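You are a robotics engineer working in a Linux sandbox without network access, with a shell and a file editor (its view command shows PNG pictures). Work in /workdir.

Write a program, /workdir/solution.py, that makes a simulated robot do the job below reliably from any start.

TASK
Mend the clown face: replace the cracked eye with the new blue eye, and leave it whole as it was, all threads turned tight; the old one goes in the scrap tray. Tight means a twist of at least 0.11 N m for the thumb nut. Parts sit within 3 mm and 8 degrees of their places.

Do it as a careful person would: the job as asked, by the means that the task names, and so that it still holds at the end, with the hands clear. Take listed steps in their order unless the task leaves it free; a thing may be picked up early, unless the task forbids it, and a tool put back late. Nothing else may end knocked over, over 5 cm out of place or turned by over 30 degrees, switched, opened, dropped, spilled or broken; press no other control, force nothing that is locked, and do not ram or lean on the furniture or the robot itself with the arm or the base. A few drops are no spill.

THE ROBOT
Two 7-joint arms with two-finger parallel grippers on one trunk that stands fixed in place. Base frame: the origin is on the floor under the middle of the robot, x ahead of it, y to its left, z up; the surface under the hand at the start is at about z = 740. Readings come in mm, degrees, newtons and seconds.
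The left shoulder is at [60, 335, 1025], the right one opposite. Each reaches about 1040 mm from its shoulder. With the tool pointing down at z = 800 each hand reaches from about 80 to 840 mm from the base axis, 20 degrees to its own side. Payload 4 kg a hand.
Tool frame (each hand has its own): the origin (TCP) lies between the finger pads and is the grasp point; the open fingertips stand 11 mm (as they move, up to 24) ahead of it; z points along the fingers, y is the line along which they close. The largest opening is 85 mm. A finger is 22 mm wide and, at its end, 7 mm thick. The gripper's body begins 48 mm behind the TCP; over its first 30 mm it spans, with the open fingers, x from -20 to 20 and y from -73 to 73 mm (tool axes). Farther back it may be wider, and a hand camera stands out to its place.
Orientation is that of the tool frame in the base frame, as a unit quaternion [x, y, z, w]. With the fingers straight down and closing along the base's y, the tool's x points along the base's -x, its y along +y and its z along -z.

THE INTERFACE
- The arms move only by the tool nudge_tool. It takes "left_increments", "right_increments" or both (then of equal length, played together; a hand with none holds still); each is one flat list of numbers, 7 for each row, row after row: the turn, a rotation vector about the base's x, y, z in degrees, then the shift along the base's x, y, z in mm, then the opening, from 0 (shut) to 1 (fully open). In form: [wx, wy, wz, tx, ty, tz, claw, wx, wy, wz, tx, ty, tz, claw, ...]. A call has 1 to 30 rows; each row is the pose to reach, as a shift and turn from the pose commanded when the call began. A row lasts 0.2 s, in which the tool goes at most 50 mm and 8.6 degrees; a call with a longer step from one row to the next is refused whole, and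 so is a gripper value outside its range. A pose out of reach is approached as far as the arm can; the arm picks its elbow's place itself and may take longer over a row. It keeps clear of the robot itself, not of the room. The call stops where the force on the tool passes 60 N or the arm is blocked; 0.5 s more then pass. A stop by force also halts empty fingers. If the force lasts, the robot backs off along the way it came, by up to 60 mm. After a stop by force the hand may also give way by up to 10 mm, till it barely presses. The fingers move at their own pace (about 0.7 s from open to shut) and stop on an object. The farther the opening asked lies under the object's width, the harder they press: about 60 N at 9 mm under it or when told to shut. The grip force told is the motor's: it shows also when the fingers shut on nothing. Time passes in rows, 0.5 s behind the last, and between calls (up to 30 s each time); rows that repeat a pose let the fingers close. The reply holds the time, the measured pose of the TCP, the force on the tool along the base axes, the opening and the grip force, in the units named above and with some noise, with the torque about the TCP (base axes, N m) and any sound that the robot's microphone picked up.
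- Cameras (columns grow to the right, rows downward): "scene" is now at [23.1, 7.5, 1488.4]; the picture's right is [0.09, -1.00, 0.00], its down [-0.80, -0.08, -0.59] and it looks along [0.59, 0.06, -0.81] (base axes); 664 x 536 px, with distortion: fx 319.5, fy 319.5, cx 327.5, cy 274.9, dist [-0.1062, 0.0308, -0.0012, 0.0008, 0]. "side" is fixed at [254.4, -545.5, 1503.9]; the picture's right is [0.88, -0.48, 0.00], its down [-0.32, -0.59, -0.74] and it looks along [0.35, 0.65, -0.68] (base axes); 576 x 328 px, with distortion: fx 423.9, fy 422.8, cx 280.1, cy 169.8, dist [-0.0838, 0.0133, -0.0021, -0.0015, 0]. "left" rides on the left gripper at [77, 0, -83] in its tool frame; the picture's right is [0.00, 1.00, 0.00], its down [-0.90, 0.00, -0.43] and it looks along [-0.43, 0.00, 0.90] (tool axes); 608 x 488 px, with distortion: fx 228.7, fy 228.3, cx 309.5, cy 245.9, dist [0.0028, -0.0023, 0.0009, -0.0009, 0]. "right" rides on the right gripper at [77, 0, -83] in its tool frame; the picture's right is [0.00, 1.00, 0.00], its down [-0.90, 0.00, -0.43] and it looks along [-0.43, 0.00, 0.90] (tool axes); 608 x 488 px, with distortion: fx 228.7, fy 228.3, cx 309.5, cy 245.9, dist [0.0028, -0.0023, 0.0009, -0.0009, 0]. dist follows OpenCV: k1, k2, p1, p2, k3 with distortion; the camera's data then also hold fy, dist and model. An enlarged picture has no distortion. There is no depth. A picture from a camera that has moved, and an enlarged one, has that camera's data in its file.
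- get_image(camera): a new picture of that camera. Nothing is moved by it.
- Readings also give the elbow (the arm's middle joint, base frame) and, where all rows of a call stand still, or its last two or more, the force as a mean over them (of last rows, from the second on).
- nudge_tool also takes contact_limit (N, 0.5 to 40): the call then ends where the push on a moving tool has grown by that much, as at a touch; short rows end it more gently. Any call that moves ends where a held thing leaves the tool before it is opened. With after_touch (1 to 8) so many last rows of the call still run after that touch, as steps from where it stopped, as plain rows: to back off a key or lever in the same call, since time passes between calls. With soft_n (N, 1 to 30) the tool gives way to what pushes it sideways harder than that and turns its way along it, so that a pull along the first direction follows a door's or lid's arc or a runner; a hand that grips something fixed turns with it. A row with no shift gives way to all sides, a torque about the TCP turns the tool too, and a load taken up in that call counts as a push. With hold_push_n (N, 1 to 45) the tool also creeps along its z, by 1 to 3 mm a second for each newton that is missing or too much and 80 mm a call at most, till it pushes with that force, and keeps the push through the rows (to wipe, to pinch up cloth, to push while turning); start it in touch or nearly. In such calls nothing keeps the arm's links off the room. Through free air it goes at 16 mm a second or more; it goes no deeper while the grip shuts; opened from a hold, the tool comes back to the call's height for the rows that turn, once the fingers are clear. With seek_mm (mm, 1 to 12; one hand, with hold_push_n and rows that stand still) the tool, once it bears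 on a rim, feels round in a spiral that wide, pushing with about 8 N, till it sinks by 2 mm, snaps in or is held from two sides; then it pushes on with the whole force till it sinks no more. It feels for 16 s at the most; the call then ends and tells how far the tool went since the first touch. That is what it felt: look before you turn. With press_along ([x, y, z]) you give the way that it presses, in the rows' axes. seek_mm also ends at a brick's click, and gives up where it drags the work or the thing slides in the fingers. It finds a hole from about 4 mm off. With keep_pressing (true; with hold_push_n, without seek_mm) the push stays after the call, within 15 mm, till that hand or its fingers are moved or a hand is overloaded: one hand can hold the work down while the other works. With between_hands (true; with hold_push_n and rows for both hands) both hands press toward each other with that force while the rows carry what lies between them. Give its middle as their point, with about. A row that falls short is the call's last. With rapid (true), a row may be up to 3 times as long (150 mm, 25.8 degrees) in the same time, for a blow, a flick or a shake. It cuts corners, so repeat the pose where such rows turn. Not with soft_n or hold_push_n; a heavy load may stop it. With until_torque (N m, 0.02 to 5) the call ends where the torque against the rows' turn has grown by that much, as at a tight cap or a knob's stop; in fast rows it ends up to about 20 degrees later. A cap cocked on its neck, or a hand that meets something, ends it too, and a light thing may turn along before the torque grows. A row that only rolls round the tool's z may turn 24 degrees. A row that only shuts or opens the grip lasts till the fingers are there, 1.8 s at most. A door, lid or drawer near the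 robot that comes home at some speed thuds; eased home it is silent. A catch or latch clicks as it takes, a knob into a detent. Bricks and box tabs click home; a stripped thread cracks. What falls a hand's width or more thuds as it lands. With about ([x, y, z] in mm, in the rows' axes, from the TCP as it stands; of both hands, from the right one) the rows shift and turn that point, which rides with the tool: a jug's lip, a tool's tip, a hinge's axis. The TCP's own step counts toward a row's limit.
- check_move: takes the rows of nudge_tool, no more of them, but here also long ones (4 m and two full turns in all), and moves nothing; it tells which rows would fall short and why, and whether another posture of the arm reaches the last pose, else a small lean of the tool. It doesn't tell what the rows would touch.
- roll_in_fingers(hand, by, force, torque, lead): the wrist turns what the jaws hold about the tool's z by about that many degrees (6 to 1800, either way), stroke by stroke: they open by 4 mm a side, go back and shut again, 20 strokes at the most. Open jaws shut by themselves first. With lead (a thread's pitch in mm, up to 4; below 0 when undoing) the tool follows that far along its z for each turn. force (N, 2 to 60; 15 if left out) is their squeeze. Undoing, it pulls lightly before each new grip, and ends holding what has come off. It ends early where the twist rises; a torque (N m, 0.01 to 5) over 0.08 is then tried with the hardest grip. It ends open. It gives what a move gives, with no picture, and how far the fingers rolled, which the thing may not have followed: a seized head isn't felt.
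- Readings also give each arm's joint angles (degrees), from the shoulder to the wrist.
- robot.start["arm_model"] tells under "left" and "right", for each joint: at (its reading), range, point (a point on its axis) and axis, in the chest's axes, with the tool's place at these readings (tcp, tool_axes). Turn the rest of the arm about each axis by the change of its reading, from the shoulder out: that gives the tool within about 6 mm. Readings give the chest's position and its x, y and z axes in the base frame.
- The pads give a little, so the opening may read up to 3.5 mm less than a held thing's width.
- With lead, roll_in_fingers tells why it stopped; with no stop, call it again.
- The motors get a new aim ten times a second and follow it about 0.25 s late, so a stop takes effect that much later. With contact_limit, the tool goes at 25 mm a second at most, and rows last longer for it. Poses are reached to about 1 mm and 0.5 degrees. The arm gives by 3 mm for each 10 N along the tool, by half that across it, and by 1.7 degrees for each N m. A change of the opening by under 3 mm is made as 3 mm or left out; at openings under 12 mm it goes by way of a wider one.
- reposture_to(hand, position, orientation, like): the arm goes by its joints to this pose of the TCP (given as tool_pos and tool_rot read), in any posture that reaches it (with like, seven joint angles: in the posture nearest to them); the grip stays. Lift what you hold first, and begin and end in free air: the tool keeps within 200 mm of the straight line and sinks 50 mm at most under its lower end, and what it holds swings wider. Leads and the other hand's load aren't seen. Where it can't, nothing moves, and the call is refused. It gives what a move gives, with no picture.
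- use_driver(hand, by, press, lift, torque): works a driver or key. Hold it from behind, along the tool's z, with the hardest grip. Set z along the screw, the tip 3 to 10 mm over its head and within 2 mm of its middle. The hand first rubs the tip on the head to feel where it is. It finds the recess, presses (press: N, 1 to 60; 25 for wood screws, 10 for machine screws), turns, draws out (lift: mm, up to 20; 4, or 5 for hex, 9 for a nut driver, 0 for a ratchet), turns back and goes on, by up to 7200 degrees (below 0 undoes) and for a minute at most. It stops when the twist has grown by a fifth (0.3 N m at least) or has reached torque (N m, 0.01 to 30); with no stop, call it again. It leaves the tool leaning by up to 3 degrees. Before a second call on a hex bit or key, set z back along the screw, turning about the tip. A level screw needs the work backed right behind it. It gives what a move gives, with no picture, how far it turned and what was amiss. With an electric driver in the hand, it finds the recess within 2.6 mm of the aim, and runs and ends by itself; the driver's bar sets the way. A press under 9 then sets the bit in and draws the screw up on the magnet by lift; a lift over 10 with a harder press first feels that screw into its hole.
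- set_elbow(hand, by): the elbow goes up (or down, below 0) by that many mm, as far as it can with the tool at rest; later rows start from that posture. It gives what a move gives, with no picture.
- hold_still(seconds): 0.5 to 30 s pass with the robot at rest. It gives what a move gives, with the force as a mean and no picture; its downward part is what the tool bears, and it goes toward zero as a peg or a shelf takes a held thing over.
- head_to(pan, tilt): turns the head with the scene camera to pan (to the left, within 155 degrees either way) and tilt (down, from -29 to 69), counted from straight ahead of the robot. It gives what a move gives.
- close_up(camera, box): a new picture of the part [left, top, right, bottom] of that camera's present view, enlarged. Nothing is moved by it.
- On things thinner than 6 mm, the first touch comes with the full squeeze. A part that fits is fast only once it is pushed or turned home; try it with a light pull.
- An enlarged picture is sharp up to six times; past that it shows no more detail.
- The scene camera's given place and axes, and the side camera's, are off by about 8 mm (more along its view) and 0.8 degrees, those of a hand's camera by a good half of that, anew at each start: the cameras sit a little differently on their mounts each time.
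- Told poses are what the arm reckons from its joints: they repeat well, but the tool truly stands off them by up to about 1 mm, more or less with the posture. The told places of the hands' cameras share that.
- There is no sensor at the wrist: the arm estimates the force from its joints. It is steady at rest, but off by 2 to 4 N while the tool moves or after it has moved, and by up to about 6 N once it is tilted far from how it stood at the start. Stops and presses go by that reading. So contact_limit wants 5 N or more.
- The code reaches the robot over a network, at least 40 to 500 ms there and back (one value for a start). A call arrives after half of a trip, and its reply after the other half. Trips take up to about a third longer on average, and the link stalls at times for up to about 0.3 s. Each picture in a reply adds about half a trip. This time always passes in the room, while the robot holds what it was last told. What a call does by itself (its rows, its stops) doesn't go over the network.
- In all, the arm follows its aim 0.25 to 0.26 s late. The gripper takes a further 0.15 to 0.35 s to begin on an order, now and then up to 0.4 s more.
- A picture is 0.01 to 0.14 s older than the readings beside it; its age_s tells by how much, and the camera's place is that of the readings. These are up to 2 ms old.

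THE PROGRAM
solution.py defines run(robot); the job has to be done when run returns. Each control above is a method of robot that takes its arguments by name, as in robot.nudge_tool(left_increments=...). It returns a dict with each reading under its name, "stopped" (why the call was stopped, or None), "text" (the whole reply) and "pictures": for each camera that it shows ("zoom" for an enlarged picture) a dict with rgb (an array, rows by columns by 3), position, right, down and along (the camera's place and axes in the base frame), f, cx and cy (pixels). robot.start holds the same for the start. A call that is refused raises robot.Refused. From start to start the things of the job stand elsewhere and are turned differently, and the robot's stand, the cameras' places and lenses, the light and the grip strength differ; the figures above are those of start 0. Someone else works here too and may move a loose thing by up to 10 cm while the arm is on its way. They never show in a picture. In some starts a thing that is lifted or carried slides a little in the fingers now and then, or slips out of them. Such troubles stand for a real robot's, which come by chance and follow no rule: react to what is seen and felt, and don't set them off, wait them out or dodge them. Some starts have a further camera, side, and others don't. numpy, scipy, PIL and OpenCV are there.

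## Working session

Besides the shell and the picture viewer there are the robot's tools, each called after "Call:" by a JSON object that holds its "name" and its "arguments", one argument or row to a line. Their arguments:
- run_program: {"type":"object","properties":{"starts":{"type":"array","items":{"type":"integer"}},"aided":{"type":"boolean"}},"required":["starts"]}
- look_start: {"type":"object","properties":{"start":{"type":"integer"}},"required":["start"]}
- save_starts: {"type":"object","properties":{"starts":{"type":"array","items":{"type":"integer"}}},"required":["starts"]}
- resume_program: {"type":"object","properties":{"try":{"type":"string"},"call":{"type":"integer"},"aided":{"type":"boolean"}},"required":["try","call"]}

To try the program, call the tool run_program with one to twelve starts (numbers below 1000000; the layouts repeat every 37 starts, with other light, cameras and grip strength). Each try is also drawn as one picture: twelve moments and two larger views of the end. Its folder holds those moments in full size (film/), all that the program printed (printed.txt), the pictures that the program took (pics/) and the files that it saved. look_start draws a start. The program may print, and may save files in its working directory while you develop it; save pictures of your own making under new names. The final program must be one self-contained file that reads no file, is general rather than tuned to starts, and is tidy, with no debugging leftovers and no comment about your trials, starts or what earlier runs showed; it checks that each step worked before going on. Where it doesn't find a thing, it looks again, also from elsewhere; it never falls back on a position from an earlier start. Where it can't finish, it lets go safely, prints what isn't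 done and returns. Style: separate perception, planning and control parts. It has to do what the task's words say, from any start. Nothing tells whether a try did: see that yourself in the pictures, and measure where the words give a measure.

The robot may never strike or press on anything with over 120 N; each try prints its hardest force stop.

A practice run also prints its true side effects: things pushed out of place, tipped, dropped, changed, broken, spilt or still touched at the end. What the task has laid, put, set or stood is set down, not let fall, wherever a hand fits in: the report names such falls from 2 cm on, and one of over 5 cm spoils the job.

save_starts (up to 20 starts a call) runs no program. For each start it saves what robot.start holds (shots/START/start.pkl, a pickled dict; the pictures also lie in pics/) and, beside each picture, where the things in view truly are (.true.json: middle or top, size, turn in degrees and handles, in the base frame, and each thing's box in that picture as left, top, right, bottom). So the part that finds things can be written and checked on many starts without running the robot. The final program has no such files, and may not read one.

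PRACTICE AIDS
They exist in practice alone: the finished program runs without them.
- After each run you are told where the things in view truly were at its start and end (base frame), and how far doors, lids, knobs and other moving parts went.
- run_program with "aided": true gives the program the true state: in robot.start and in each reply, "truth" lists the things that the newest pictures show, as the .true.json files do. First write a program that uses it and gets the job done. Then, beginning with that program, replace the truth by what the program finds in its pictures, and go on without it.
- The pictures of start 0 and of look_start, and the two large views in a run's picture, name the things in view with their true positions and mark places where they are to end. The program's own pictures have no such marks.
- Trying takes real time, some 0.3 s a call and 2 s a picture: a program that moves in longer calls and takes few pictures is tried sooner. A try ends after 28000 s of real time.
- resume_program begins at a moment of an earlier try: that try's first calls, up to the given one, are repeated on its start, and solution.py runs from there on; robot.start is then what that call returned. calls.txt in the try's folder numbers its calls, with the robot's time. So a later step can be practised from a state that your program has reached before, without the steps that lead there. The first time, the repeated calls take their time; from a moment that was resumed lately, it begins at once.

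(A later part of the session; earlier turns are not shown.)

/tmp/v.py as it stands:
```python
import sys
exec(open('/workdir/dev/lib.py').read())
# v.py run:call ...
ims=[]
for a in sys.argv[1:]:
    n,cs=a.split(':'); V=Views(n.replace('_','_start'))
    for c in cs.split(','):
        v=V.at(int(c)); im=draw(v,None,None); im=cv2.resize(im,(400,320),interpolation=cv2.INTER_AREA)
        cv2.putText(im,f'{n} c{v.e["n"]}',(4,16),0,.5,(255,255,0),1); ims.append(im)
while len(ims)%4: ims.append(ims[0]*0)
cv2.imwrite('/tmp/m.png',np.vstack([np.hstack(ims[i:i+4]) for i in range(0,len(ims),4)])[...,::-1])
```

View /tmp/m.png

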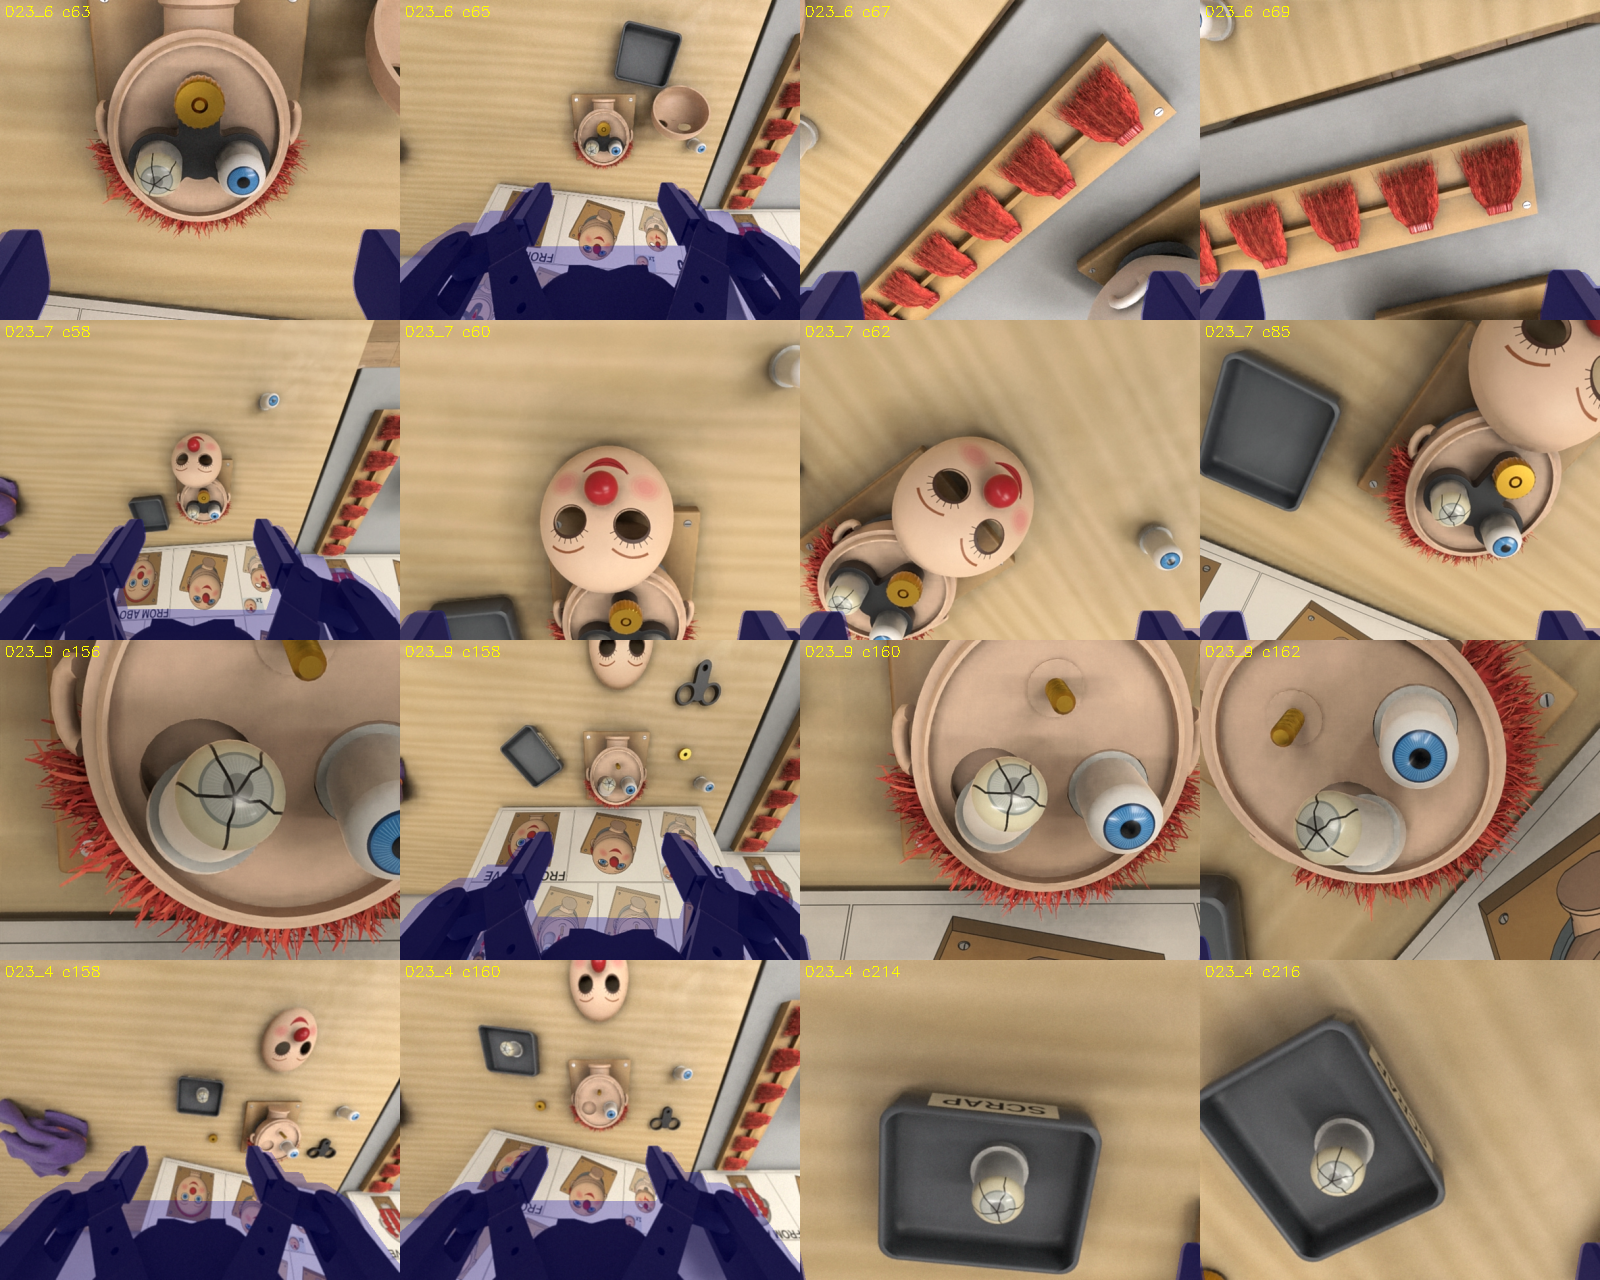

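```bash
cd /workdir && grep -n "slipped out\|no longer in\|left the tool" runs/02[0-3]*/out.txt | grep -v injected | cut -c1-150
```

```text
runs/022_start12/out.txt:80:[ 245 c128]     > nudge_tool stopped in row 5 (left hand): the held thing left the tool [568.5, 177.7, 856.8] F [-0.1, 0.3
runs/022_start12/out.txt:81:[ 245 c128]   !! SETBACK the part slipped out of the fingers
runs/022_start12/out.txt:151:[ 352 c205]      > nudge_tool stopped in row 3 (left hand): the held thing left the tool [654.8, 203.9, 856.6] F [0.0, -0
runs/022_start12/out.txt:152:[ 352 c205]    !! SETBACK the part slipped out of the fingers
runs/022_start13/out.txt:65:[ 259 c116]     > nudge_tool stopped in row 5 (right hand): the held thing left the tool [596.1, 3.5, 852.1] F [1.5, -1.8,
runs/022_start13/out.txt:66:[ 259 c116]   !! SETBACK the part slipped out of the fingers
runs/022_start13/out.txt:199:[ 450 c259]      > nudge_tool stopped in row 2 (right hand): the held thing left the tool [524.2, -154.2, 826.7] F [1.5, 
runs/022_start13/out.txt:200:[ 450 c259]    !! SETBACK the part slipped out of the fingers
runs/022_start13/out.txt:305:[ 588 c359]      > nudge_tool stopped in row 5 (right hand): the held thing left the tool [635.5, -115.7, 856.7] F [2.2, 
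runs/022_start13/out.txt:306:[ 588 c359]    !! SETBACK the part slipped out of the fingers
runs/022_start3/out.txt:64:[ 241 c109]     > nudge_tool stopped in row 5 (right hand): the held thing left the tool [602.7, 81.9, 855.8] F [0.4, 1.1, 
runs/022_start3/out.txt:65:[ 241 c109]   !! SETBACK the part slipped out of the fingers
runs/022_start6/out.txt:27:[  72 c56]     > nudge_tool stopped in row 3 (left hand): the held thing left the tool [528.9, -103.4, 865.0] F [0.9, -0.8,
runs/022_start6/out.txt:28:[  72 c56]   !! SETBACK the part slipped out of the fingers
runs/022_start7/out.txt:132:[ 368 c191]     > nudge_tool stopped in row 3 (left hand): the held thing left the tool [571.2, -105.9, 852.3] F [0.2, 0.6
runs/022_start7/out.txt:133:[ 368 c191]   !! SETBACK the part slipped out of the fingers
runs/023_start11/out.txt:106:[ 319 c166]     > nudge_tool stopped in row 2 (left hand): the held thing left the tool [639.8, 155.7, 835.9] F [-1.3, 2.
runs/023_start11/out.txt:107:[ 319 c166]   !! SETBACK the part slipped out of the fingers
runs/023_start16/out.txt:193:[ 416 c254]      > nudge_tool stopped in row 3 (right hand): the held thing left the tool [606.6, 55.6, 856.1] F [0.4, -1
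runs/023_start16/out.txt:194:[ 416 c254]    !! SETBACK the part slipped out of the fingers
runs/023_start8/out.txt:267:[ 696 c374]      > nudge_tool stopped in row 1 (right hand): the held thing left the tool [647.6, -167.3, 880.1] F [-0.3, 
runs/023_start8/out.txt:268:[ 696 c374]    !! SETBACK the part slipped out of the fingers
```

```bash
cd /workdir && f(){ cut -c1-190 runs/$1/out.txt | grep -v "touch \[" | grep -v feel_toward | grep -v measure | awk -v a=$2 -v b=$3 '{t=substr($0,2,4)+0; if(t>=a&&t<=b)print}'; }; echo START1; f 023_start1 355 700; echo START8; f 023_start8 276 410
```

```text
START1
[ 355 c164]   = take_hold new eye Hold(0.75 pinch[-0.39 -0.01 15.92] swing-9.1) err[ 0.3 -0.5  0.1] yaw-16.0 tilt0
[ 355 c164]  put Seat
[ 355 c165]   = first_in_reach  Plan(1.48 P[662.1  63.9 826.7][60.  9. -0.]) 
[ 359 c167]   INJECT drop ('drop', 'new eye', 'Seat', 0) [694.3 -62.3 849.6]
[ 363 c169]   !! SETBACK the part slipped out of the fingers (injected)
[ 363 c169] recover 
[ 366 c171] bring new eye Seat
[ 366 c171]  search new eye
[ 368 c173]   examine new eye [681.64  16.38 758.08]
[ 375 c177]    = recognise new eye Fit(0.50 P[683.6  33.6 752.5][271.  85.   0.]) err[ 0.7  0.7 -4. ] yaw57.0 tilt126
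[ 375 c177]   = examine  False 
[ 381 c180]   examine new eye [546.8  -33.21 758.08]
[ 388 c184]   = examine  False 
[ 393 c187]   examine new eye [528.41 -32.75 758.08]
[ 400 c191]   = examine  False 
[ 414 c198]   examine new eye [672.71 230.74 758.08]
[ 422 c202]   = examine  False 
[ 427 c205]   examine new eye [636.32 200.15 758.08]
[ 435 c209]   = examine  False 
[ 439 c212]   examine new eye [669.95 201.09 758.08]
[ 447 c216]   = examine  False 
[ 452 c219]   !! SETBACK the new eye is nowhere to be seen
[ 452 c219] recover 
[ 456 c221] bring new eye Seat
[ 456 c221]  search new eye
[ 459 c223]   examine new eye [682.11  15.89 758.08]
[ 465 c227]    = recognise new eye Fit(0.50 P[683.6  33.8 752.5][271.  85.   0.]) err[ 0.8  0.8 -4. ] yaw57.0 tilt126
[ 465 c227]   = examine  False 
[ 471 c230]   examine new eye [543.99 -24.6  758.08]
[ 478 c234]   = examine  False 
[ 483 c237]   examine new eye [528.62 -31.62 758.08]
[ 490 c241]   = examine  False 
[ 504 c248]   examine new eye [676.88 227.53 758.08]
[ 512 c252]   = examine  False 
[ 525 c259]   !! SETBACK the new eye is nowhere to be seen
[ 525 c259] recover 
[ 529 c261] bring new eye Seat
[ 529 c261]  search new eye
[ 531 c263]   examine new eye [682.02  16.1  758.08]
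[ 538 c267]    = recognise new eye Fit(0.62 P[682.8  33.3 756.6][269.  86.   1.]) err[-0.4  0.3  0.5] yaw57.0 tilt126
[ 538 c267]   = examine  True 
[ 538 c268]     > check_move left hand would fall short: row 7, 8, 9 (row 7: joint 4 at its end (1 is at the shoulder)
[ 538 c269]     > check_move left hand would fall short: row 4, 5, 6, 7, 9, 10, 11, 12 (row 4: joint 4 at its end (1 is at the shoulder)
[ 538 c269]  = first_in_reach  None 
[ 538 c270]  = first_in_reach  Plan(12.91 P[706.4 -38.7 770.5][190. -65.   0.]) 
[ 538 c270]  take new eye P[-17.4  -6.3  30.5][200. -65.   0.]
[ 546 c273]   = refine new eye Fit(0.34 P[681.9  30.8 756.6][271.  86.   1.]) err[-0.8 -2.1  0.5] yaw57.0 tilt126
[ 546 c273]   !! SETBACK the new eye is not where it should be
[ 546 c273] recover 
[ 550 c275] bring new eye Seat
[ 550 c275]  search new eye
[ 554 c277]   examine new eye [682.36  14.67 758.08]
[ 561 c281]    = recognise new eye Fit(0.52 P[683.1  33.2 752.5][272.  85.   0.]) err[ 0.6  0.3 -4. ] yaw57.0 tilt126
[ 561 c281]   = examine  False 
[ 566 c284]   examine new eye [ 848.19 -145.22  758.08]
[ 571 c286]    !! SETBACK there is no room to look
[ 575 c288]   examine new eye [528.84 -31.52 758.08]
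[ 582 c292]   = examine  False 
[ 587 c295]   examine new eye [618.13 227.3  758.08]
[ 594 c299]    = recognise new eye Fit(0.53 P[570.1 226.  880.8][ 8. 80.  0.]) err[-77.3 125.3  73.9] yaw-90.0 tilt0
[ 594 c299]    = recognise new eye Fit(0.54 P[567.7 226.7 879.9][ 9. 79.  0.]) err[-79.9 126.3  72.6] yaw-90.0 tilt0
[ 594 c299]   = examine  False 
[ 602 c302]   examine new eye [662.74 215.61 758.08]
[ 610 c306]    = recognise new eye Fit(0.28 P[614.8 201.8 867.9][62. 77.  0.]) err[-41.4 113.4  60. ] yaw-90.0 tilt0
[ 610 c306]   = examine  False 
[ 610 c307]   examine new eye [673.3  229.07 758.08]
[ 619 c311]   = examine  False 
[ 623 c314]   examine new eye [636.44 -35.31 758.08]
[ 632 c318]    = recognise new eye Fit(0.44 P[687.   33.  752.5][261.  85.   0.]) err[ 1.4  0.2 -4. ] yaw57.0 tilt126
[ 632 c318]   = examine  False 
[ 632 c319]   examine new eye [474.83 317.38 758.08]
[ 643 c323]   = examine  False 
[ 656 c330]   !! SETBACK the new eye is nowhere to be seen
[ 656 c330] recover 
[ 659 c332] bring new eye Seat
[ 659 c332]  search new eye
[ 662 c334]   examine new eye [682.41  14.85 758.08]
[ 668 c338]    = recognise new eye Fit(0.53 P[683.8  33.7 752.5][270.  85.   0.]) err[ 0.9  0.7 -4. ] yaw57.0 tilt126
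[ 668 c338]   = examine  False 
[ 674 c341]   examine new eye [546.27 -23.35 758.08]
[ 681 c345]   = examine  False 
[ 686 c348]   examine new eye [529.02 -30.59 758.08]
[ 693 c352]   = examine  False 
START8
[ 276 c133]   INJECT drop ('drop', 'eye clamp', 'Parking', 0.3) [601.8  20.9 857.2]
[ 280 c135]   !! SETBACK the part slipped out of the fingers (injected)
[ 280 c135] recover 
[ 282 c137] bring eye clamp Parking
[ 282 c137]  search eye clamp
[ 284 c139]   examine eye clamp [585.11 102.52 748.46]
[ 289 c143]    = recognise eye clamp Fit(0.98 P[607.   91.4 740.5] h148.4 t0.0) err[0.1 0.6 1. ] yaw-122.0 tilt180
[ 289 c143]   = examine  True 
[ 289 c143] bring cracked eye Scrap
[ 289 c144]  = first_in_reach  Plan(1.99 P[662.3 124.  783.8][-1. 12.  0.]) 
[ 289 c144]  take cracked eye P[-1.7  2.9 39.4][-60.  12.   0.]
[ 295 c146]   = refine cracked eye Fit(0.93 P[663.9 -32.7 787.8] h0.0 t0.0) err[-0.1  0.3  0.7] yaw-90.0 tilt0
[ 298 c148]   = refine cracked eye Fit(0.95 P[663.9 -32.4 787.8] h0.0 t0.0) err[-0.1  0.6  0.7] yaw-90.0 tilt0
[ 300 c150]   = take_hold cracked eye Hold(0.95 pinch[ 0.38  0.18 15.69] swing-11.7) err[-0.   0.6  0.7] yaw-90.0 tilt0
[ 302 c151]  look_at scrap tray
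[ 306 c154]   = refine scrap tray Fit(0.41 P[666.  124.8 740.5] h130.8 t0.0) err[-0.   1.8  0.5] yaw-51.0 tilt0
[ 306 c154]  put Scrap
[ 306 c155]   = first_in_reach  Plan(0.77 P[663.3 124.1 783.6][11. 12.  0.]) 
[ 309 c158]   = check_hold  Hold(0.95 pinch[ 0.38  0.18 15.69] swing-11.7) err[-1.1  0.6  0.5] yaw-20.0 tilt0 same
[ 315 c160]   = lower  0.40 
[ 318 c163]   = refine cracked eye Fit(0.76 P[666.7 125.3 744.5] h70.7 t0.0) err[-0.3  0.3  0.4] yaw-19.0 tilt0
[ 318 c163] bring new eye Seat
[ 318 c164]  = first_in_reach  Plan(1.98 P[662.3 -30.3 827.1][-60.  12.   0.]) 
[ 318 c164]  take new eye P[-3.3  0.  39.4][-0. 12.  0.]
[ 321 c166]   = refine new eye Fit(0.99 P[763.2 -31.4 740.5] h0.0 t0.0) err[ 0.2 -0.4  0.4] yaw-134.0 tilt0
[ 324 c168]   = refine new eye Fit(0.69 P[762.9 -31.3 740.5] h0.0 t0.0) err[-0.1 -0.3  0.4] yaw-134.0 tilt0
[ 326 c170]   = take_hold new eye Hold(0.76 pinch[-0.01  0.19 16.69] swing-11.7) err[-0.1 -0.1  0.4] yaw-134.0 tilt0
[ 326 c170]  put Seat
[ 326 c171]   = first_in_reach  Plan(1.33 P[662.1 -30.4 827.8][-60.  12.   0.]) 
[ 332 c175]   = check_hold  Hold(0.76 pinch[-0.01  0.19 16.69] swing-11.7) err[0.2 0.7 0. ] yaw166.0 tilt0 same
[ 337 c177]   = lower  -0.30 
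[ 340 c180]   = refine new eye Fit(0.96 P[663.7 -32.8 787.8] h-60.1 t0.0) err[-0.3  0.2  0.7] yaw166.0 tilt0
[ 340 c181] = refine good eye Fit(0.97 P[664.4   3.2 787.8] h0.0 t0.0) err[0.4 0.2 0.7] yaw-90.0 tilt0
[ 340 c181] bring good eye Seat
[ 340 c181] bring eye clamp Seat
[ 340 c182]  = first_in_reach  Plan(4.15 P[636.2 -14.8 819.6][-0. -0.  0.]) 
[ 340 c182]  take eye clamp P[ 2.   0.  26.2][-0. -0.  0.]
[ 348 c186]   = refine eye clamp Fit(1.00 P[607.2  91.3 740.5] h148.6 t0.0) err[0.4 0.4 1. ] yaw-122.0 tilt180
[ 351 c188]   = refine eye clamp Fit(1.00 P[607.3  91.  740.5] h148.5 t0.0) err[0.5 0.1 1. ] yaw-122.0 tilt180
[ 354 c190]   = take_hold eye clamp Hold(0.98 pinch[ 0.39  0.08 16.92] swing-0.1) err[ 0.5  0.4 -0. ] yaw-121.0 tilt180
[ 354 c190]  put Seat
[ 354 c191]      > check_move right hand would fall short: row 4, 5, 6 (row 4: joint 7 at its end (1 is at the shoulder)
[ 354 c191]   = first_in_reach  None 
[ 354 c191]   !! SETBACK the eye clamp cannot be put down as it is held
[ 354 c191] recover 
[ 354 c191]  put Parking
[ 354 c192]      > check_move right hand would fall short: row 4, 5, 6 (row 4: joint 7 at its end (1 is at the shoulder)
[ 354 c193]   = first_in_reach  Plan(-1.37 P[ 509.9 -124.8  766.9][ 0.  0. -0.]) 
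[ 365 c198]   = check_hold  Hold(0.98 pinch[ 0.39  0.08 16.92] swing-0.1) err[ 0.2  0.5 -0.1] yaw90.0 tilt180 same
[ 369 c200]   = lower  -0.28 
[ 372 c203]   = refine eye clamp Fit(1.00 P[ 507.6 -124.3  740.5] h0.1 t0.0) 
[ 374 c205] bring eye clamp Seat
[ 374 c205]  search eye clamp
[ 376 c207]   examine eye clamp [ 527.04 -130.17  748.46]
[ 382 c211]    = recognise eye clamp Fit(0.96 P[ 507.7 -124.3  740.5] h0.1 t0.0) 
[ 382 c211]   = examine  True 
[ 382 c212]  = first_in_reach  Plan(0.90 P[636.2 -14.8 819.6][-0. -0.  0.]) 
[ 382 c212]  take eye clamp P[ 2.   0.  26.2][-0. -0.  0.]
[ 388 c215]   = refine eye clamp Fit(1.00 P[ 507.7 -124.2  740.5] h0.1 t0.0) 
[ 392 c217]   = refine eye clamp Fit(0.98 P[ 507.5 -124.3  740.5] h0.1 t0.0) 
[ 393 c219]   = take_hold eye clamp Hold(0.96 pinch[ 0.44  0.14 16.67] swing-0.0) err[ 0.  -0.1 -0. ] yaw90.0 tilt180
[ 393 c219]  put Seat
[ 393 c220]   = first_in_reach  Plan(0.91 P[636.7 -15.  819.6][0. 0. 0.]) 
[ 398 c223]   = check_hold  Hold(0.98 pinch[-0.11  0.07 16.75] swing-2.5) err[-0.3  0.4  0.1] yaw86.0 tilt178
[ 398 c224]   = first_in_reach  Plan(1.10 P[635.4 -14.9 819.7][ 4.  3. -0.]) 
[ 406 c227]   = lower  -0.19 
[ 409 c230]   = refine eye clamp Fit(0.91 P[633.9 -14.2 793.5] h-0.4 t0.0) err[-0.7  0.6 -0. ] yaw90.0 tilt180
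[ 409 c230] fit_nut 
[ 409 c230]  bring thumb nut Parking
[ 409 c230]  bring thumb nut Seat
[ 409 c231]   = first_in_reach  Plan(0.00 P[634.3 -15.  835.6][ 0. -0.  0.]) 
[ 409 c231]   take thumb nut P[ 0.   0.  26.4][-0. -0.  0.]
```

```bash
cd /workdir && python3 /tmp/v.py 023_1:175,177,273 023_8:143,186 023_5:130,141,166 023_2:163,181,189 023_11:164; f(){ cut -c1-190 runs/$1/out.txt | grep -v "touch \[" | grep -v feel_toward | grep -v measure | awk -v a=$2 -v b=$3 '{t=substr($0,2,4)+0; if(t>=a&&t<=b)print}'; }; echo START2; f 023_start2 283 372; echo START5; f 023_start5 250 330
```

```text
START2
[ 283 c151]   !! SETBACK the part slipped out of the fingers (injected)
[ 283 c151] recover 
[ 286 c153] bring cracked eye Scrap
[ 286 c153]  search cracked eye
[ 287 c155]   examine cracked eye [ 681.54 -151.85  757.43]
[ 292 c159]    = recognise cracked eye Fit(0.76 P[ 682.7 -166.3  751.8][-275.   85.    0.]) err[ 0.1 -0.5 -0.6] yaw-4.0 tilt95
[ 292 c159]   = examine  True 
[ 292 c160]  = first_in_reach  Plan(1.89 P[ 679.5 -211.5  769.8][-75.   0.   0.]) 
[ 292 c160]  take cracked eye P[-15.9   0.   22.3] h180.0 t85.0
[ 297 c163]   = refine cracked eye Fit(0.72 P[ 682.4 -166.4  751.8][-275.   85.    0.]) err[-0.1 -0.5 -0.6] yaw-4.0 tilt95
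[ 300 c165]   = refine cracked eye Fit(0.72 P[ 682.7 -166.5  751.8][-275.   85.    0.]) err[ 0.3 -0.7 -0.6] yaw-4.0 tilt95
[ 302 c167]   = take_hold cracked eye Hold(0.79 pinch[ 0.34 -0.27 16.15] swing95.2) err[ 0.1 -0.7 -0.6] yaw-4.0 tilt95
[ 302 c167]  look_at scrap tray
[ 307 c170]   = refine scrap tray Fit(0.70 P[ 681.1 -217.7  739.4] h4.7 t0.0) err[-0.9  0.3 -0.6] yaw5.0 tilt0
[ 307 c170]  put Scrap
[ 307 c171]   = first_in_reach  Plan(0.85 P[ 679.7 -211.6  769.9][-75.  -0.  -0.]) 
[ 311 c174]   = check_hold  Hold(0.74 pinch[ 0.65  0.1  14.82] swing69.8) err[-0.7  0.7 -0.8] yaw16.0 tilt94
[ 311 c175]   = first_in_reach  Plan(7.32 P[ 684.5 -231.5  771.6][-75. -70.   1.]) 
[ 321 c180]   = lower  6.47 
[ 324 c181]   !! SETBACK the cracked eye does not go down into its place
[ 324 c181] recover 
[ 324 c181]  put Parking
[ 324 c182]   = first_in_reach  Plan(6.02 P[523.8  96.2 767.6][-140.  -70.    1.]) 
[ 331 c186]   = check_hold  Hold(0.74 pinch[ 0.65  0.1  14.82] swing69.8) err[-0.1  0.1  2. ] yaw-60.0 tilt22 same
[ 334 c188]   = lower  6.07 
[ 335 c189]   !! SETBACK the cracked eye does not go down into its place
[ 342 c194]  = lower  29.37 
[ 347 c198] bring cracked eye Scrap
[ 347 c198]  search cracked eye
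[ 353 c200]   examine cracked eye [662.12  46.38 757.43]
[ 357 c204]    = recognise cracked eye Fit(0.93 P[664.8  45.7 739.4] h0.0 t0.0) err[-0.2 -0.3 -0.6] yaw-61.0 tilt0
[ 357 c204]   = examine  True 
[ 357 c205]  = first_in_reach  Plan(0.26 P[ 680.5 -217.8  783.1][5. 2. 0.]) 
[ 357 c205]  take cracked eye P[-0.6  0.  39.7][-0.  2.  0.]
[ 361 c207]   = refine cracked eye Fit(0.94 P[664.8  46.  739.4] h0.0 t0.0) err[-0.2 -0.  -0.6] yaw-61.0 tilt0
[ 364 c209]   = refine cracked eye Fit(0.90 P[665.1  45.9 739.4] h0.0 t0.0) err[ 0.1 -0.1 -0.6] yaw-61.0 tilt0
[ 366 c211]   = take_hold cracked eye Hold(0.91 pinch[ 0.37  0.01 15.91] swing-1.9) err[-0.1 -0.5 -0.6] yaw-61.0 tilt0
[ 366 c211]  look_at scrap tray
[ 370 c214]   = refine scrap tray Fit(0.60 P[ 679.6 -217.2  739.4] h4.6 t0.0) err[-2.4 -0.2 -0.6] yaw5.0 tilt0
[ 370 c214]  put Scrap
[ 370 c215]   = first_in_reach  Plan(0.16 P[ 679.5 -217.2  783. ][5. 2. 0.]) 
START5
[ 250 c114]   !! SETBACK the part slipped out of the fingers (injected)
[ 250 c114] recover 
[ 255 c118] = refine thumb nut Fit(0.80 P[584.  -65.3 809. ] h0.1 t0.0) err[ 0.1 -0.3  1.2] yaw-151.0 tilt0
[ 255 c118] undo 
[ 296 c130] bring thumb nut Parking
[ 296 c131]  = first_in_reach  Plan(-1.59 P[475.2 -85.1 766.6][ 0. -0.  0.]) 
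[ 296 c131]  take thumb nut P[ 0.   0.  26.4][-0. -0.  0.]
[ 301 c134]   = refine thumb nut Fit(0.84 P[584.2 -65.1 808.1] h0.1 t0.0) err[ 0.3 -0.1  0.4] yaw-149.0 tilt0
[ 304 c136]   = refine thumb nut Fit(0.92 P[584.2 -65.  808.1] h0.1 t0.0) err[0.3 0.  0.4] yaw-149.0 tilt0
[ 306 c138]   = take_hold thumb nut Hold(0.95 pinch[ 0.2   0.04 17.28] swing-0.0) err[0.3 0.  0.4] yaw-149.0 tilt0
[ 310 c141]   !! SETBACK the thumb nut does not come off
[ 310 c141] recover 
[ 313 c143] undo 
```

View /tmp/m.png

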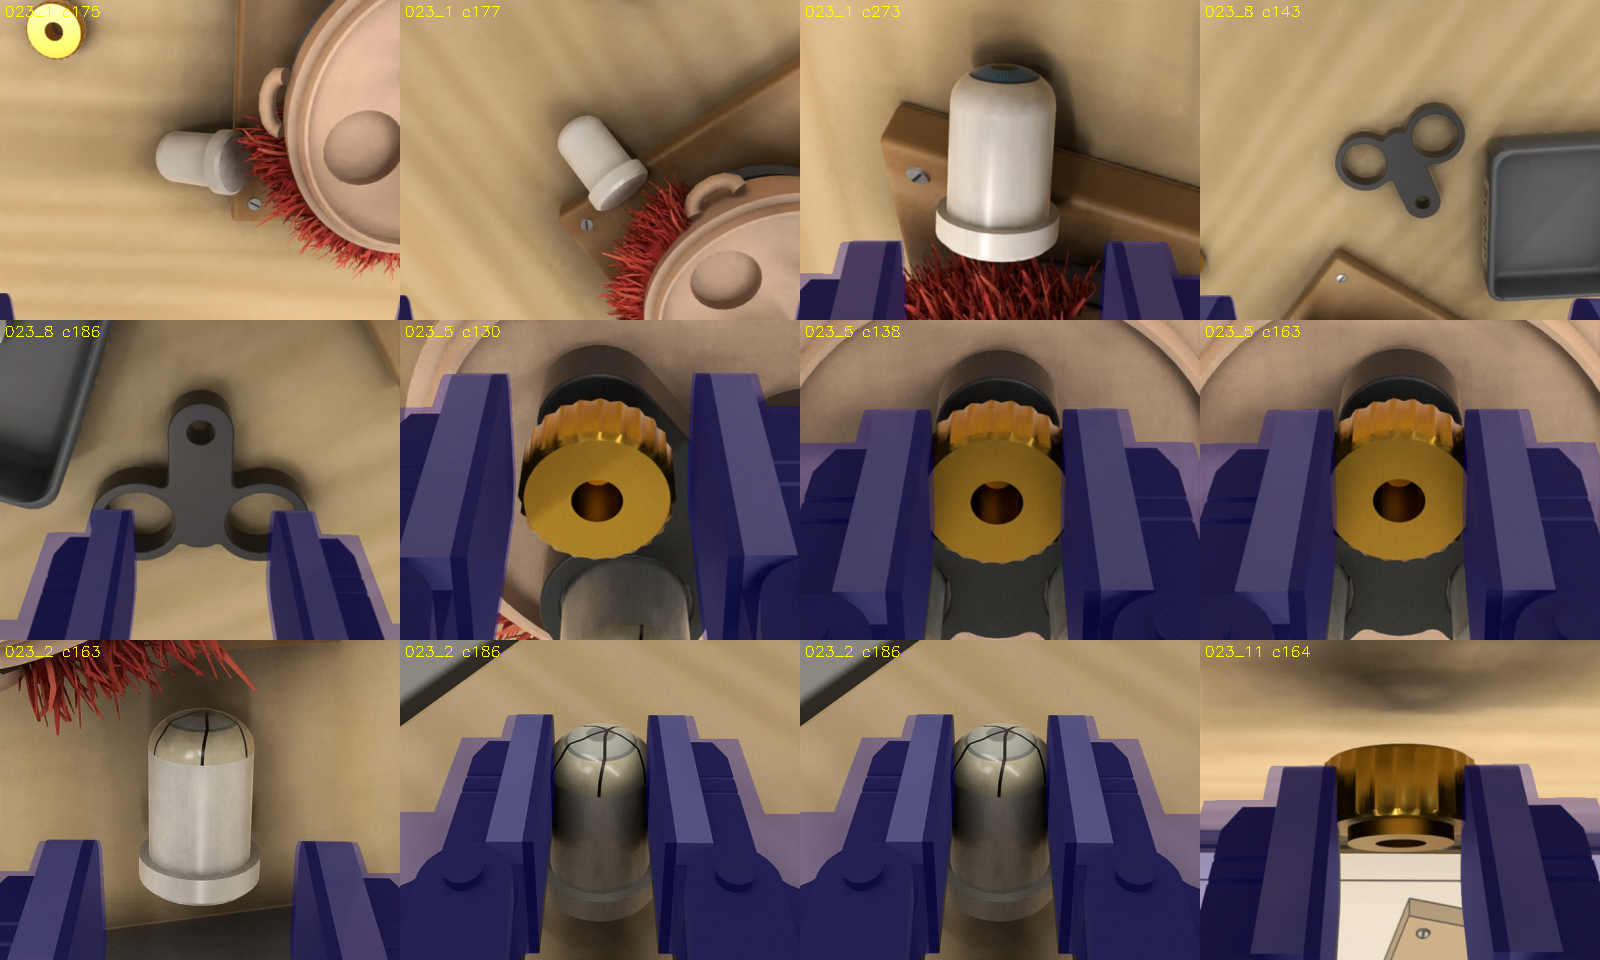

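```bash
cd /workdir && awk '{t=substr($0,2,4)+0; if(t>=225&&t<=440)print}' runs/023_start5/out.txt | grep -v "refine\|first_in" | cut -c1-170 | head -70
```

```text
[ 233 c100]  = measure  None h=6.86 err[ 0.4 -0.1  1.3] yaw-152.0 tilt0
[ 233 c100] bring thumb nut Parking
[ 233 c101]  take thumb nut P[ 0.   0.  26.4][-0. -0.  0.]
[ 241 c105]   = feel_toward  0.20 
[ 243 c108]   = take_hold thumb nut Hold(0.93 pinch[ 0.83  0.05 17.24] swing0.1) err[-0.3  0.1  1.3] yaw-159.0 tilt0
[ 244 c109]   = feel_toward  0.01 
[ 244 c109]  put Parking
[ 247 c112]   INJECT drop ('drop', 'thumb nut', 'Parking', 0) [584.7 -65.1 852.1]
[ 250 c114]   !! SETBACK the part slipped out of the fingers (injected)
[ 250 c114] recover 
[ 255 c118] undo 
[ 258 c120]  = measure  None h=6.54 err[ 0.4 -0.1  1. ] yaw-151.0 tilt0
[ 261 c121]  = feel_toward  -0.24 
[ 272 c124]  = measure  None h=6.46 err[ 0.4 -0.1  0.9] yaw-149.0 tilt0
[ 285 c127]  = measure  None h=6.17 err[ 0.4 -0.1  0.6] yaw-149.0 tilt0
[ 296 c130]  = measure  None h=5.97 err[ 0.4 -0.1  0.4] yaw-149.0 tilt0
[ 296 c130] bring thumb nut Parking
[ 296 c131]  take thumb nut P[ 0.   0.  26.4][-0. -0.  0.]
[ 304 c135]   = feel_toward  -0.32 
[ 306 c138]   = take_hold thumb nut Hold(0.95 pinch[ 0.2   0.04 17.28] swing-0.0) err[0.3 0.  0.4] yaw-149.0 tilt0
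[ 308 c139]      > nudge_tool stopped in row 3 (right hand): touch [583.9, -65.3, 834.9] F [-0.5, -1.1, 0.4] Tz 0.32 o 17.9 g 45.9 yaw 0.5
[ 309 c140]      > nudge_tool stopped in row 3 (right hand): touch [583.9, -65.3, 834.9] F [-0.7, -0.8, 0.4] Tz 0.3 o 17.6 g 45.8 yaw 0.5
[ 309 c140]   = feel_toward  9.62 
[ 310 c141]   !! SETBACK the thumb nut does not come off
[ 310 c141] recover 
[ 313 c143] undo 
[ 315 c145]  = measure  None h=6.13 err[ 0.4 -0.1  0.6] yaw-155.0 tilt0
[ 318 c146]  = feel_toward  0.25 
[ 330 c149]  = measure  None h=6.06 err[ 0.4 -0.1  0.5] yaw-149.0 tilt0
[ 342 c152]  = measure  None h=5.98 err[ 0.4 -0.1  0.4] yaw-149.0 tilt0
[ 355 c155]  = measure  None h=6.13 err[ 0.4 -0.1  0.6] yaw-149.0 tilt0
[ 355 c155] bring thumb nut Parking
[ 355 c156]  take thumb nut P[ 0.   0.  26.4][-0. -0.  0.]
[ 362 c160]   = feel_toward  0.12 
[ 364 c163]   = take_hold thumb nut Hold(0.96 pinch[ 0.46  0.07 17.35] swing-0.1) err[ 0.3 -0.2  0.6] yaw-149.0 tilt0
[ 366 c164]      > nudge_tool stopped in row 3 (right hand): touch [584.1, -65.2, 835.2] F [-1.0, -0.9, 0.7] Tz 0.17 o 17.6 g 45.5 yaw 0.5
[ 367 c165]      > nudge_tool stopped in row 3 (right hand): touch [584.1, -65.3, 835.2] F [-0.9, -0.5, 0.9] Tz 0.15 o 17.6 g 46.0 yaw 0.5
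[ 367 c165]   = feel_toward  9.48 
[ 368 c166]   !! SETBACK the thumb nut does not come off
[ 368 c166] recover 
[ 371 c168] undo 
[ 373 c170]  = measure  None h=6.26 err[ 0.4 -0.1  0.7] yaw-155.0 tilt0
[ 376 c171]  = feel_toward  -0.71 
[ 389 c174]  = measure  None h=5.86 err[ 0.4 -0.1  0.3] yaw-149.0 tilt0
[ 402 c177]  = measure  None h=6.17 err[ 0.4 -0.1  0.6] yaw-149.0 tilt0
[ 414 c180]  = measure  None h=5.21 err[ 0.4 -0.1 -0.4] yaw-149.0 tilt0
[ 427 c183]  = measure  None h=6.35 err[ 0.4 -0.1  0.8] yaw-149.0 tilt0
[ 427 c183] bring thumb nut Parking
[ 427 c184]  take thumb nut P[ 0.   0.  26.4][-0. -0.  0.]
[ 435 c188]   = feel_toward  -0.11 
[ 437 c191]   = take_hold thumb nut Hold(0.97 pinch[ 0.85  0.06 16.91] swing-0.0) err[ 0.  -0.1  0.8] yaw-149.0 tilt0
[ 438 c192]   = feel_toward  0.30 
[ 438 c192]  put Parking
```

```bash
cd /workdir && f(){ cut -c1-190 runs/$1/out.txt | grep -v "touch \[" | grep -v feel_toward | grep -v measure | awk -v a=$2 -v b=$3 '{t=substr($0,2,4)+0; if(t>=a&&t<=b)print}'; }; echo START0; f 023_start0 231 262; echo START11; f 023_start11 267 345
```

```text
START0
[ 231 c116]   = refine thumb nut Fit(0.85 P[475.3 -64.5 739.8] h0.5 t0.0) err[ 0.4 -0.5  0.1] yaw-9.0 tilt0
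[ 231 c116] INJECT overturn
[ 231 c116] bring thumb nut _Forced
[ 231 c117]  = first_in_reach  Plan(7.15 P[ 490.4 -143.8  763.9][-50. -45.   0.]) 
[ 231 c117]  take thumb nut P[-15.3   0.   24.6][-0. 45.  0.]
[ 238 c121]   = refine thumb nut Fit(0.78 P[476.4 -64.5 739.8] h0.5 t0.0) err[ 1.5 -0.5  0.1] yaw-9.0 tilt0
[ 241 c124]   = refine thumb nut Fit(0.67 P[474.7 -64.6 739.8] h0.5 t0.0) err[-0.2 -0.6  0.1] yaw-9.0 tilt0
[ 243 c126]   = take_hold thumb nut Hold(0.71 pinch[ 1.15 -0.17 20.95] swing-44.9) err[ 0.  -0.5 -0.9] yaw-9.0 tilt0
[ 243 c126]  put _Forced
[ 243 c126]   = first_in_reach  None 
[ 243 c126]   !! SETBACK the thumb nut cannot be put down as it is held
[ 243 c126] recover 
[ 243 c126]  put Parking
[ 243 c127]   = first_in_reach  Plan(1.46 P[460.5 -64.8 765. ][ 0. 45. -0.]) 
[ 245 c129]   = check_hold  Hold(0.71 pinch[ 1.15 -0.17 20.95] swing-44.9) err[-0.4 -0.5 -0.9] yaw-9.0 tilt0 same
[ 248 c131]   = lower  0.02 
[ 251 c134]   = refine thumb nut Fit(0.79 P[476.3 -64.5 739.8] h0.4 t0.0) err[1.4 0.5 0.1] yaw-9.0 tilt0
[ 254 c136] search thumb nut
[ 257 c138]  examine thumb nut [474.72 -65.55 745.84]
[ 262 c142]   = recognise thumb nut Fit(0.90 P[475.4 -64.8 739.8] h0.0 t0.0) err[0.5 0.2 0.1] yaw-9.0 tilt0
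[ 262 c142]  = examine  True 
[ 262 c142] bring thumb nut Parking
[ 262 c142] bring eye clamp Parking
[ 262 c143]  = first_in_reach  Plan(-0.50 P[ 459.2 -175.   766. ][ 0. -0.  0.]) 
[ 262 c143]  take eye clamp P[ 2.   0.  26.2][-0. -0.  0.]
START11
[ 267 c127]   = refine thumb nut Fit(0.94 P[655.3 155.6 740.8] h0.1 t0.0) err[0.4 0.6 1. ] yaw-40.0 tilt0
[ 267 c127] INJECT overturn
[ 267 c127] bring thumb nut _Forced
[ 267 c128]  = first_in_reach  Plan(10.49 P[611.1 146.  768.5][150.  20.  -0.]) 
[ 267 c128]  take thumb nut P[-17.9   6.5  18.8][160. -70.   0.]
[ 278 c133]   = refine thumb nut Fit(0.92 P[654.8 155.5 740.8] h0.1 t0.0) err[-0.1  0.5  1. ] yaw-40.0 tilt0
[ 281 c135]   = refine thumb nut Fit(0.94 P[654.9 155.5 740.8] h0.1 t0.0) err[-0.   0.5  1. ] yaw-40.0 tilt0
[ 282 c137]   = take_hold thumb nut Hold(0.96 pinch[-2.8   0.06 21.87] swing69.6) err[0.3 0.2 0. ] yaw-41.0 tilt0
[ 282 c137]  put _Forced
[ 282 c138]   = first_in_reach  Plan(1.27 P[611.9 145.6 769. ][150.  20.  -0.]) 
[ 290 c142]   = check_hold  Hold(0.96 pinch[-2.8   0.06 21.87] swing69.6) err[ 0.4  0.1 -0.1] yaw-120.0 tilt90 same
[ 293 c144]   = lower  -0.79 
[ 296 c147]   = refine thumb nut Fit(0.85 P[595.7 155.4 749.5] h61.5 t90.0) err[ 0.4 -0.1  0.4] yaw-121.0 tilt90
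[ 296 c147] bring thumb nut _Forced
[ 296 c148]     > check_move left hand would fall short: row 1, 2, 3, 4, 5, 6, 7, 8, 9, 10 (row 1: joint 6, 7 at its end (1 is at the shoulder)
[ 296 c149]  = first_in_reach  Plan(8.16 P[639.5 155.4 765.4][-0. 45.  0.]) 
[ 296 c149]  take thumb nut P[-14.4   5.2 -14.1] h160.0 t45.0
[ 302 c153]   = refine thumb nut Fit(0.83 P[594.6 156.3 749.5] h59.5 t90.0) err[-0.8  0.6  0.4] yaw-121.0 tilt90
[ 306 c156]   = refine thumb nut Fit(0.90 P[595.2 156.3 749.5] h59.4 t90.0) err[-0.3  0.6  0.4] yaw-121.0 tilt90
[ 307 c158]   = take_hold thumb nut Hold(0.98 pinch[ 6.11  0.17 27.83] swing135.2) err[-0.  -0.1  0.4] yaw-120.0 tilt90
[ 307 c158]  put _Forced
[ 307 c159]   = first_in_reach  Plan(1.43 P[639.5 155.3 765.8][ 0. 45. -0.]) 
[ 317 c164]   = check_hold  Hold(0.88 pinch[ 7.12  0.21 28.32] swing127.9) err[-0.6  0.1 -0.5] yaw22.0 tilt180
[ 317 c164]   = first_in_reach  None 
[ 317 c164]   !! SETBACK the thumb nut cannot be put down as it is held
[ 317 c164] recover 
[ 317 c164]  put Parking
[ 317 c165]   = first_in_reach  Plan(18.62 P[606.6 162.  767.4][ 30. -38.   0.]) 
[ 319 c166]     > nudge_tool stopped in row 2 (left hand): the held thing left the tool [639.8, 155.7, 835.9] F [-1.3, 2.1, -2.6] Tz -0.47 o 0.0 g 37.4 yaw -0.1
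[ 319 c166]   !! SETBACK the part slipped out of the fingers
[ 322 c168] search thumb nut
[ 325 c170]  examine thumb nut [632.58 155.23 746.76]
[ 330 c174]   = recognise thumb nut Fit(0.93 P[632.9 155.5 740.8] h0.0 t0.0) err[0.  0.5 1. ] yaw157.0 tilt0
[ 330 c174]  = examine  True 
[ 330 c174] bring thumb nut Parking
[ 330 c174] bring eye clamp Parking
[ 330 c175]  = first_in_reach  Plan(-0.43 P[519.4 175.4 766.9][ 0. -0.  0.]) 
[ 330 c175]  take eye clamp P[ 2.   0.  26.2][ 0. -0.  0.]
[ 334 c177]   = refine eye clamp Fit(0.89 P[633.8  35.4 793.8] h0.1 t0.0) err[0.2 0.4 0.3] yaw-90.0 tilt0
[ 337 c179]   = refine eye clamp Fit(0.95 P[633.7  35.3 793.8] h0.2 t0.0) err[0.1 0.4 0.3] yaw-90.0 tilt0
[ 338 c181]   = take_hold eye clamp Hold(0.92 pinch[-0.   -0.01 16.5 ] swing0.0) err[-0.7  0.4  0.3] yaw-90.0 tilt0
[ 341 c182]  put Parking
[ 341 c183]   = first_in_reach  Plan(-1.30 P[519.4 175.3 766.8][ 0. -0.  0.]) 
[ 345 c187]   = check_hold  Hold(0.92 pinch[-0.   -0.01 16.5 ] swing0.0) err[-0.2 -0.2  0.5] yaw-90.0 tilt0 same
```

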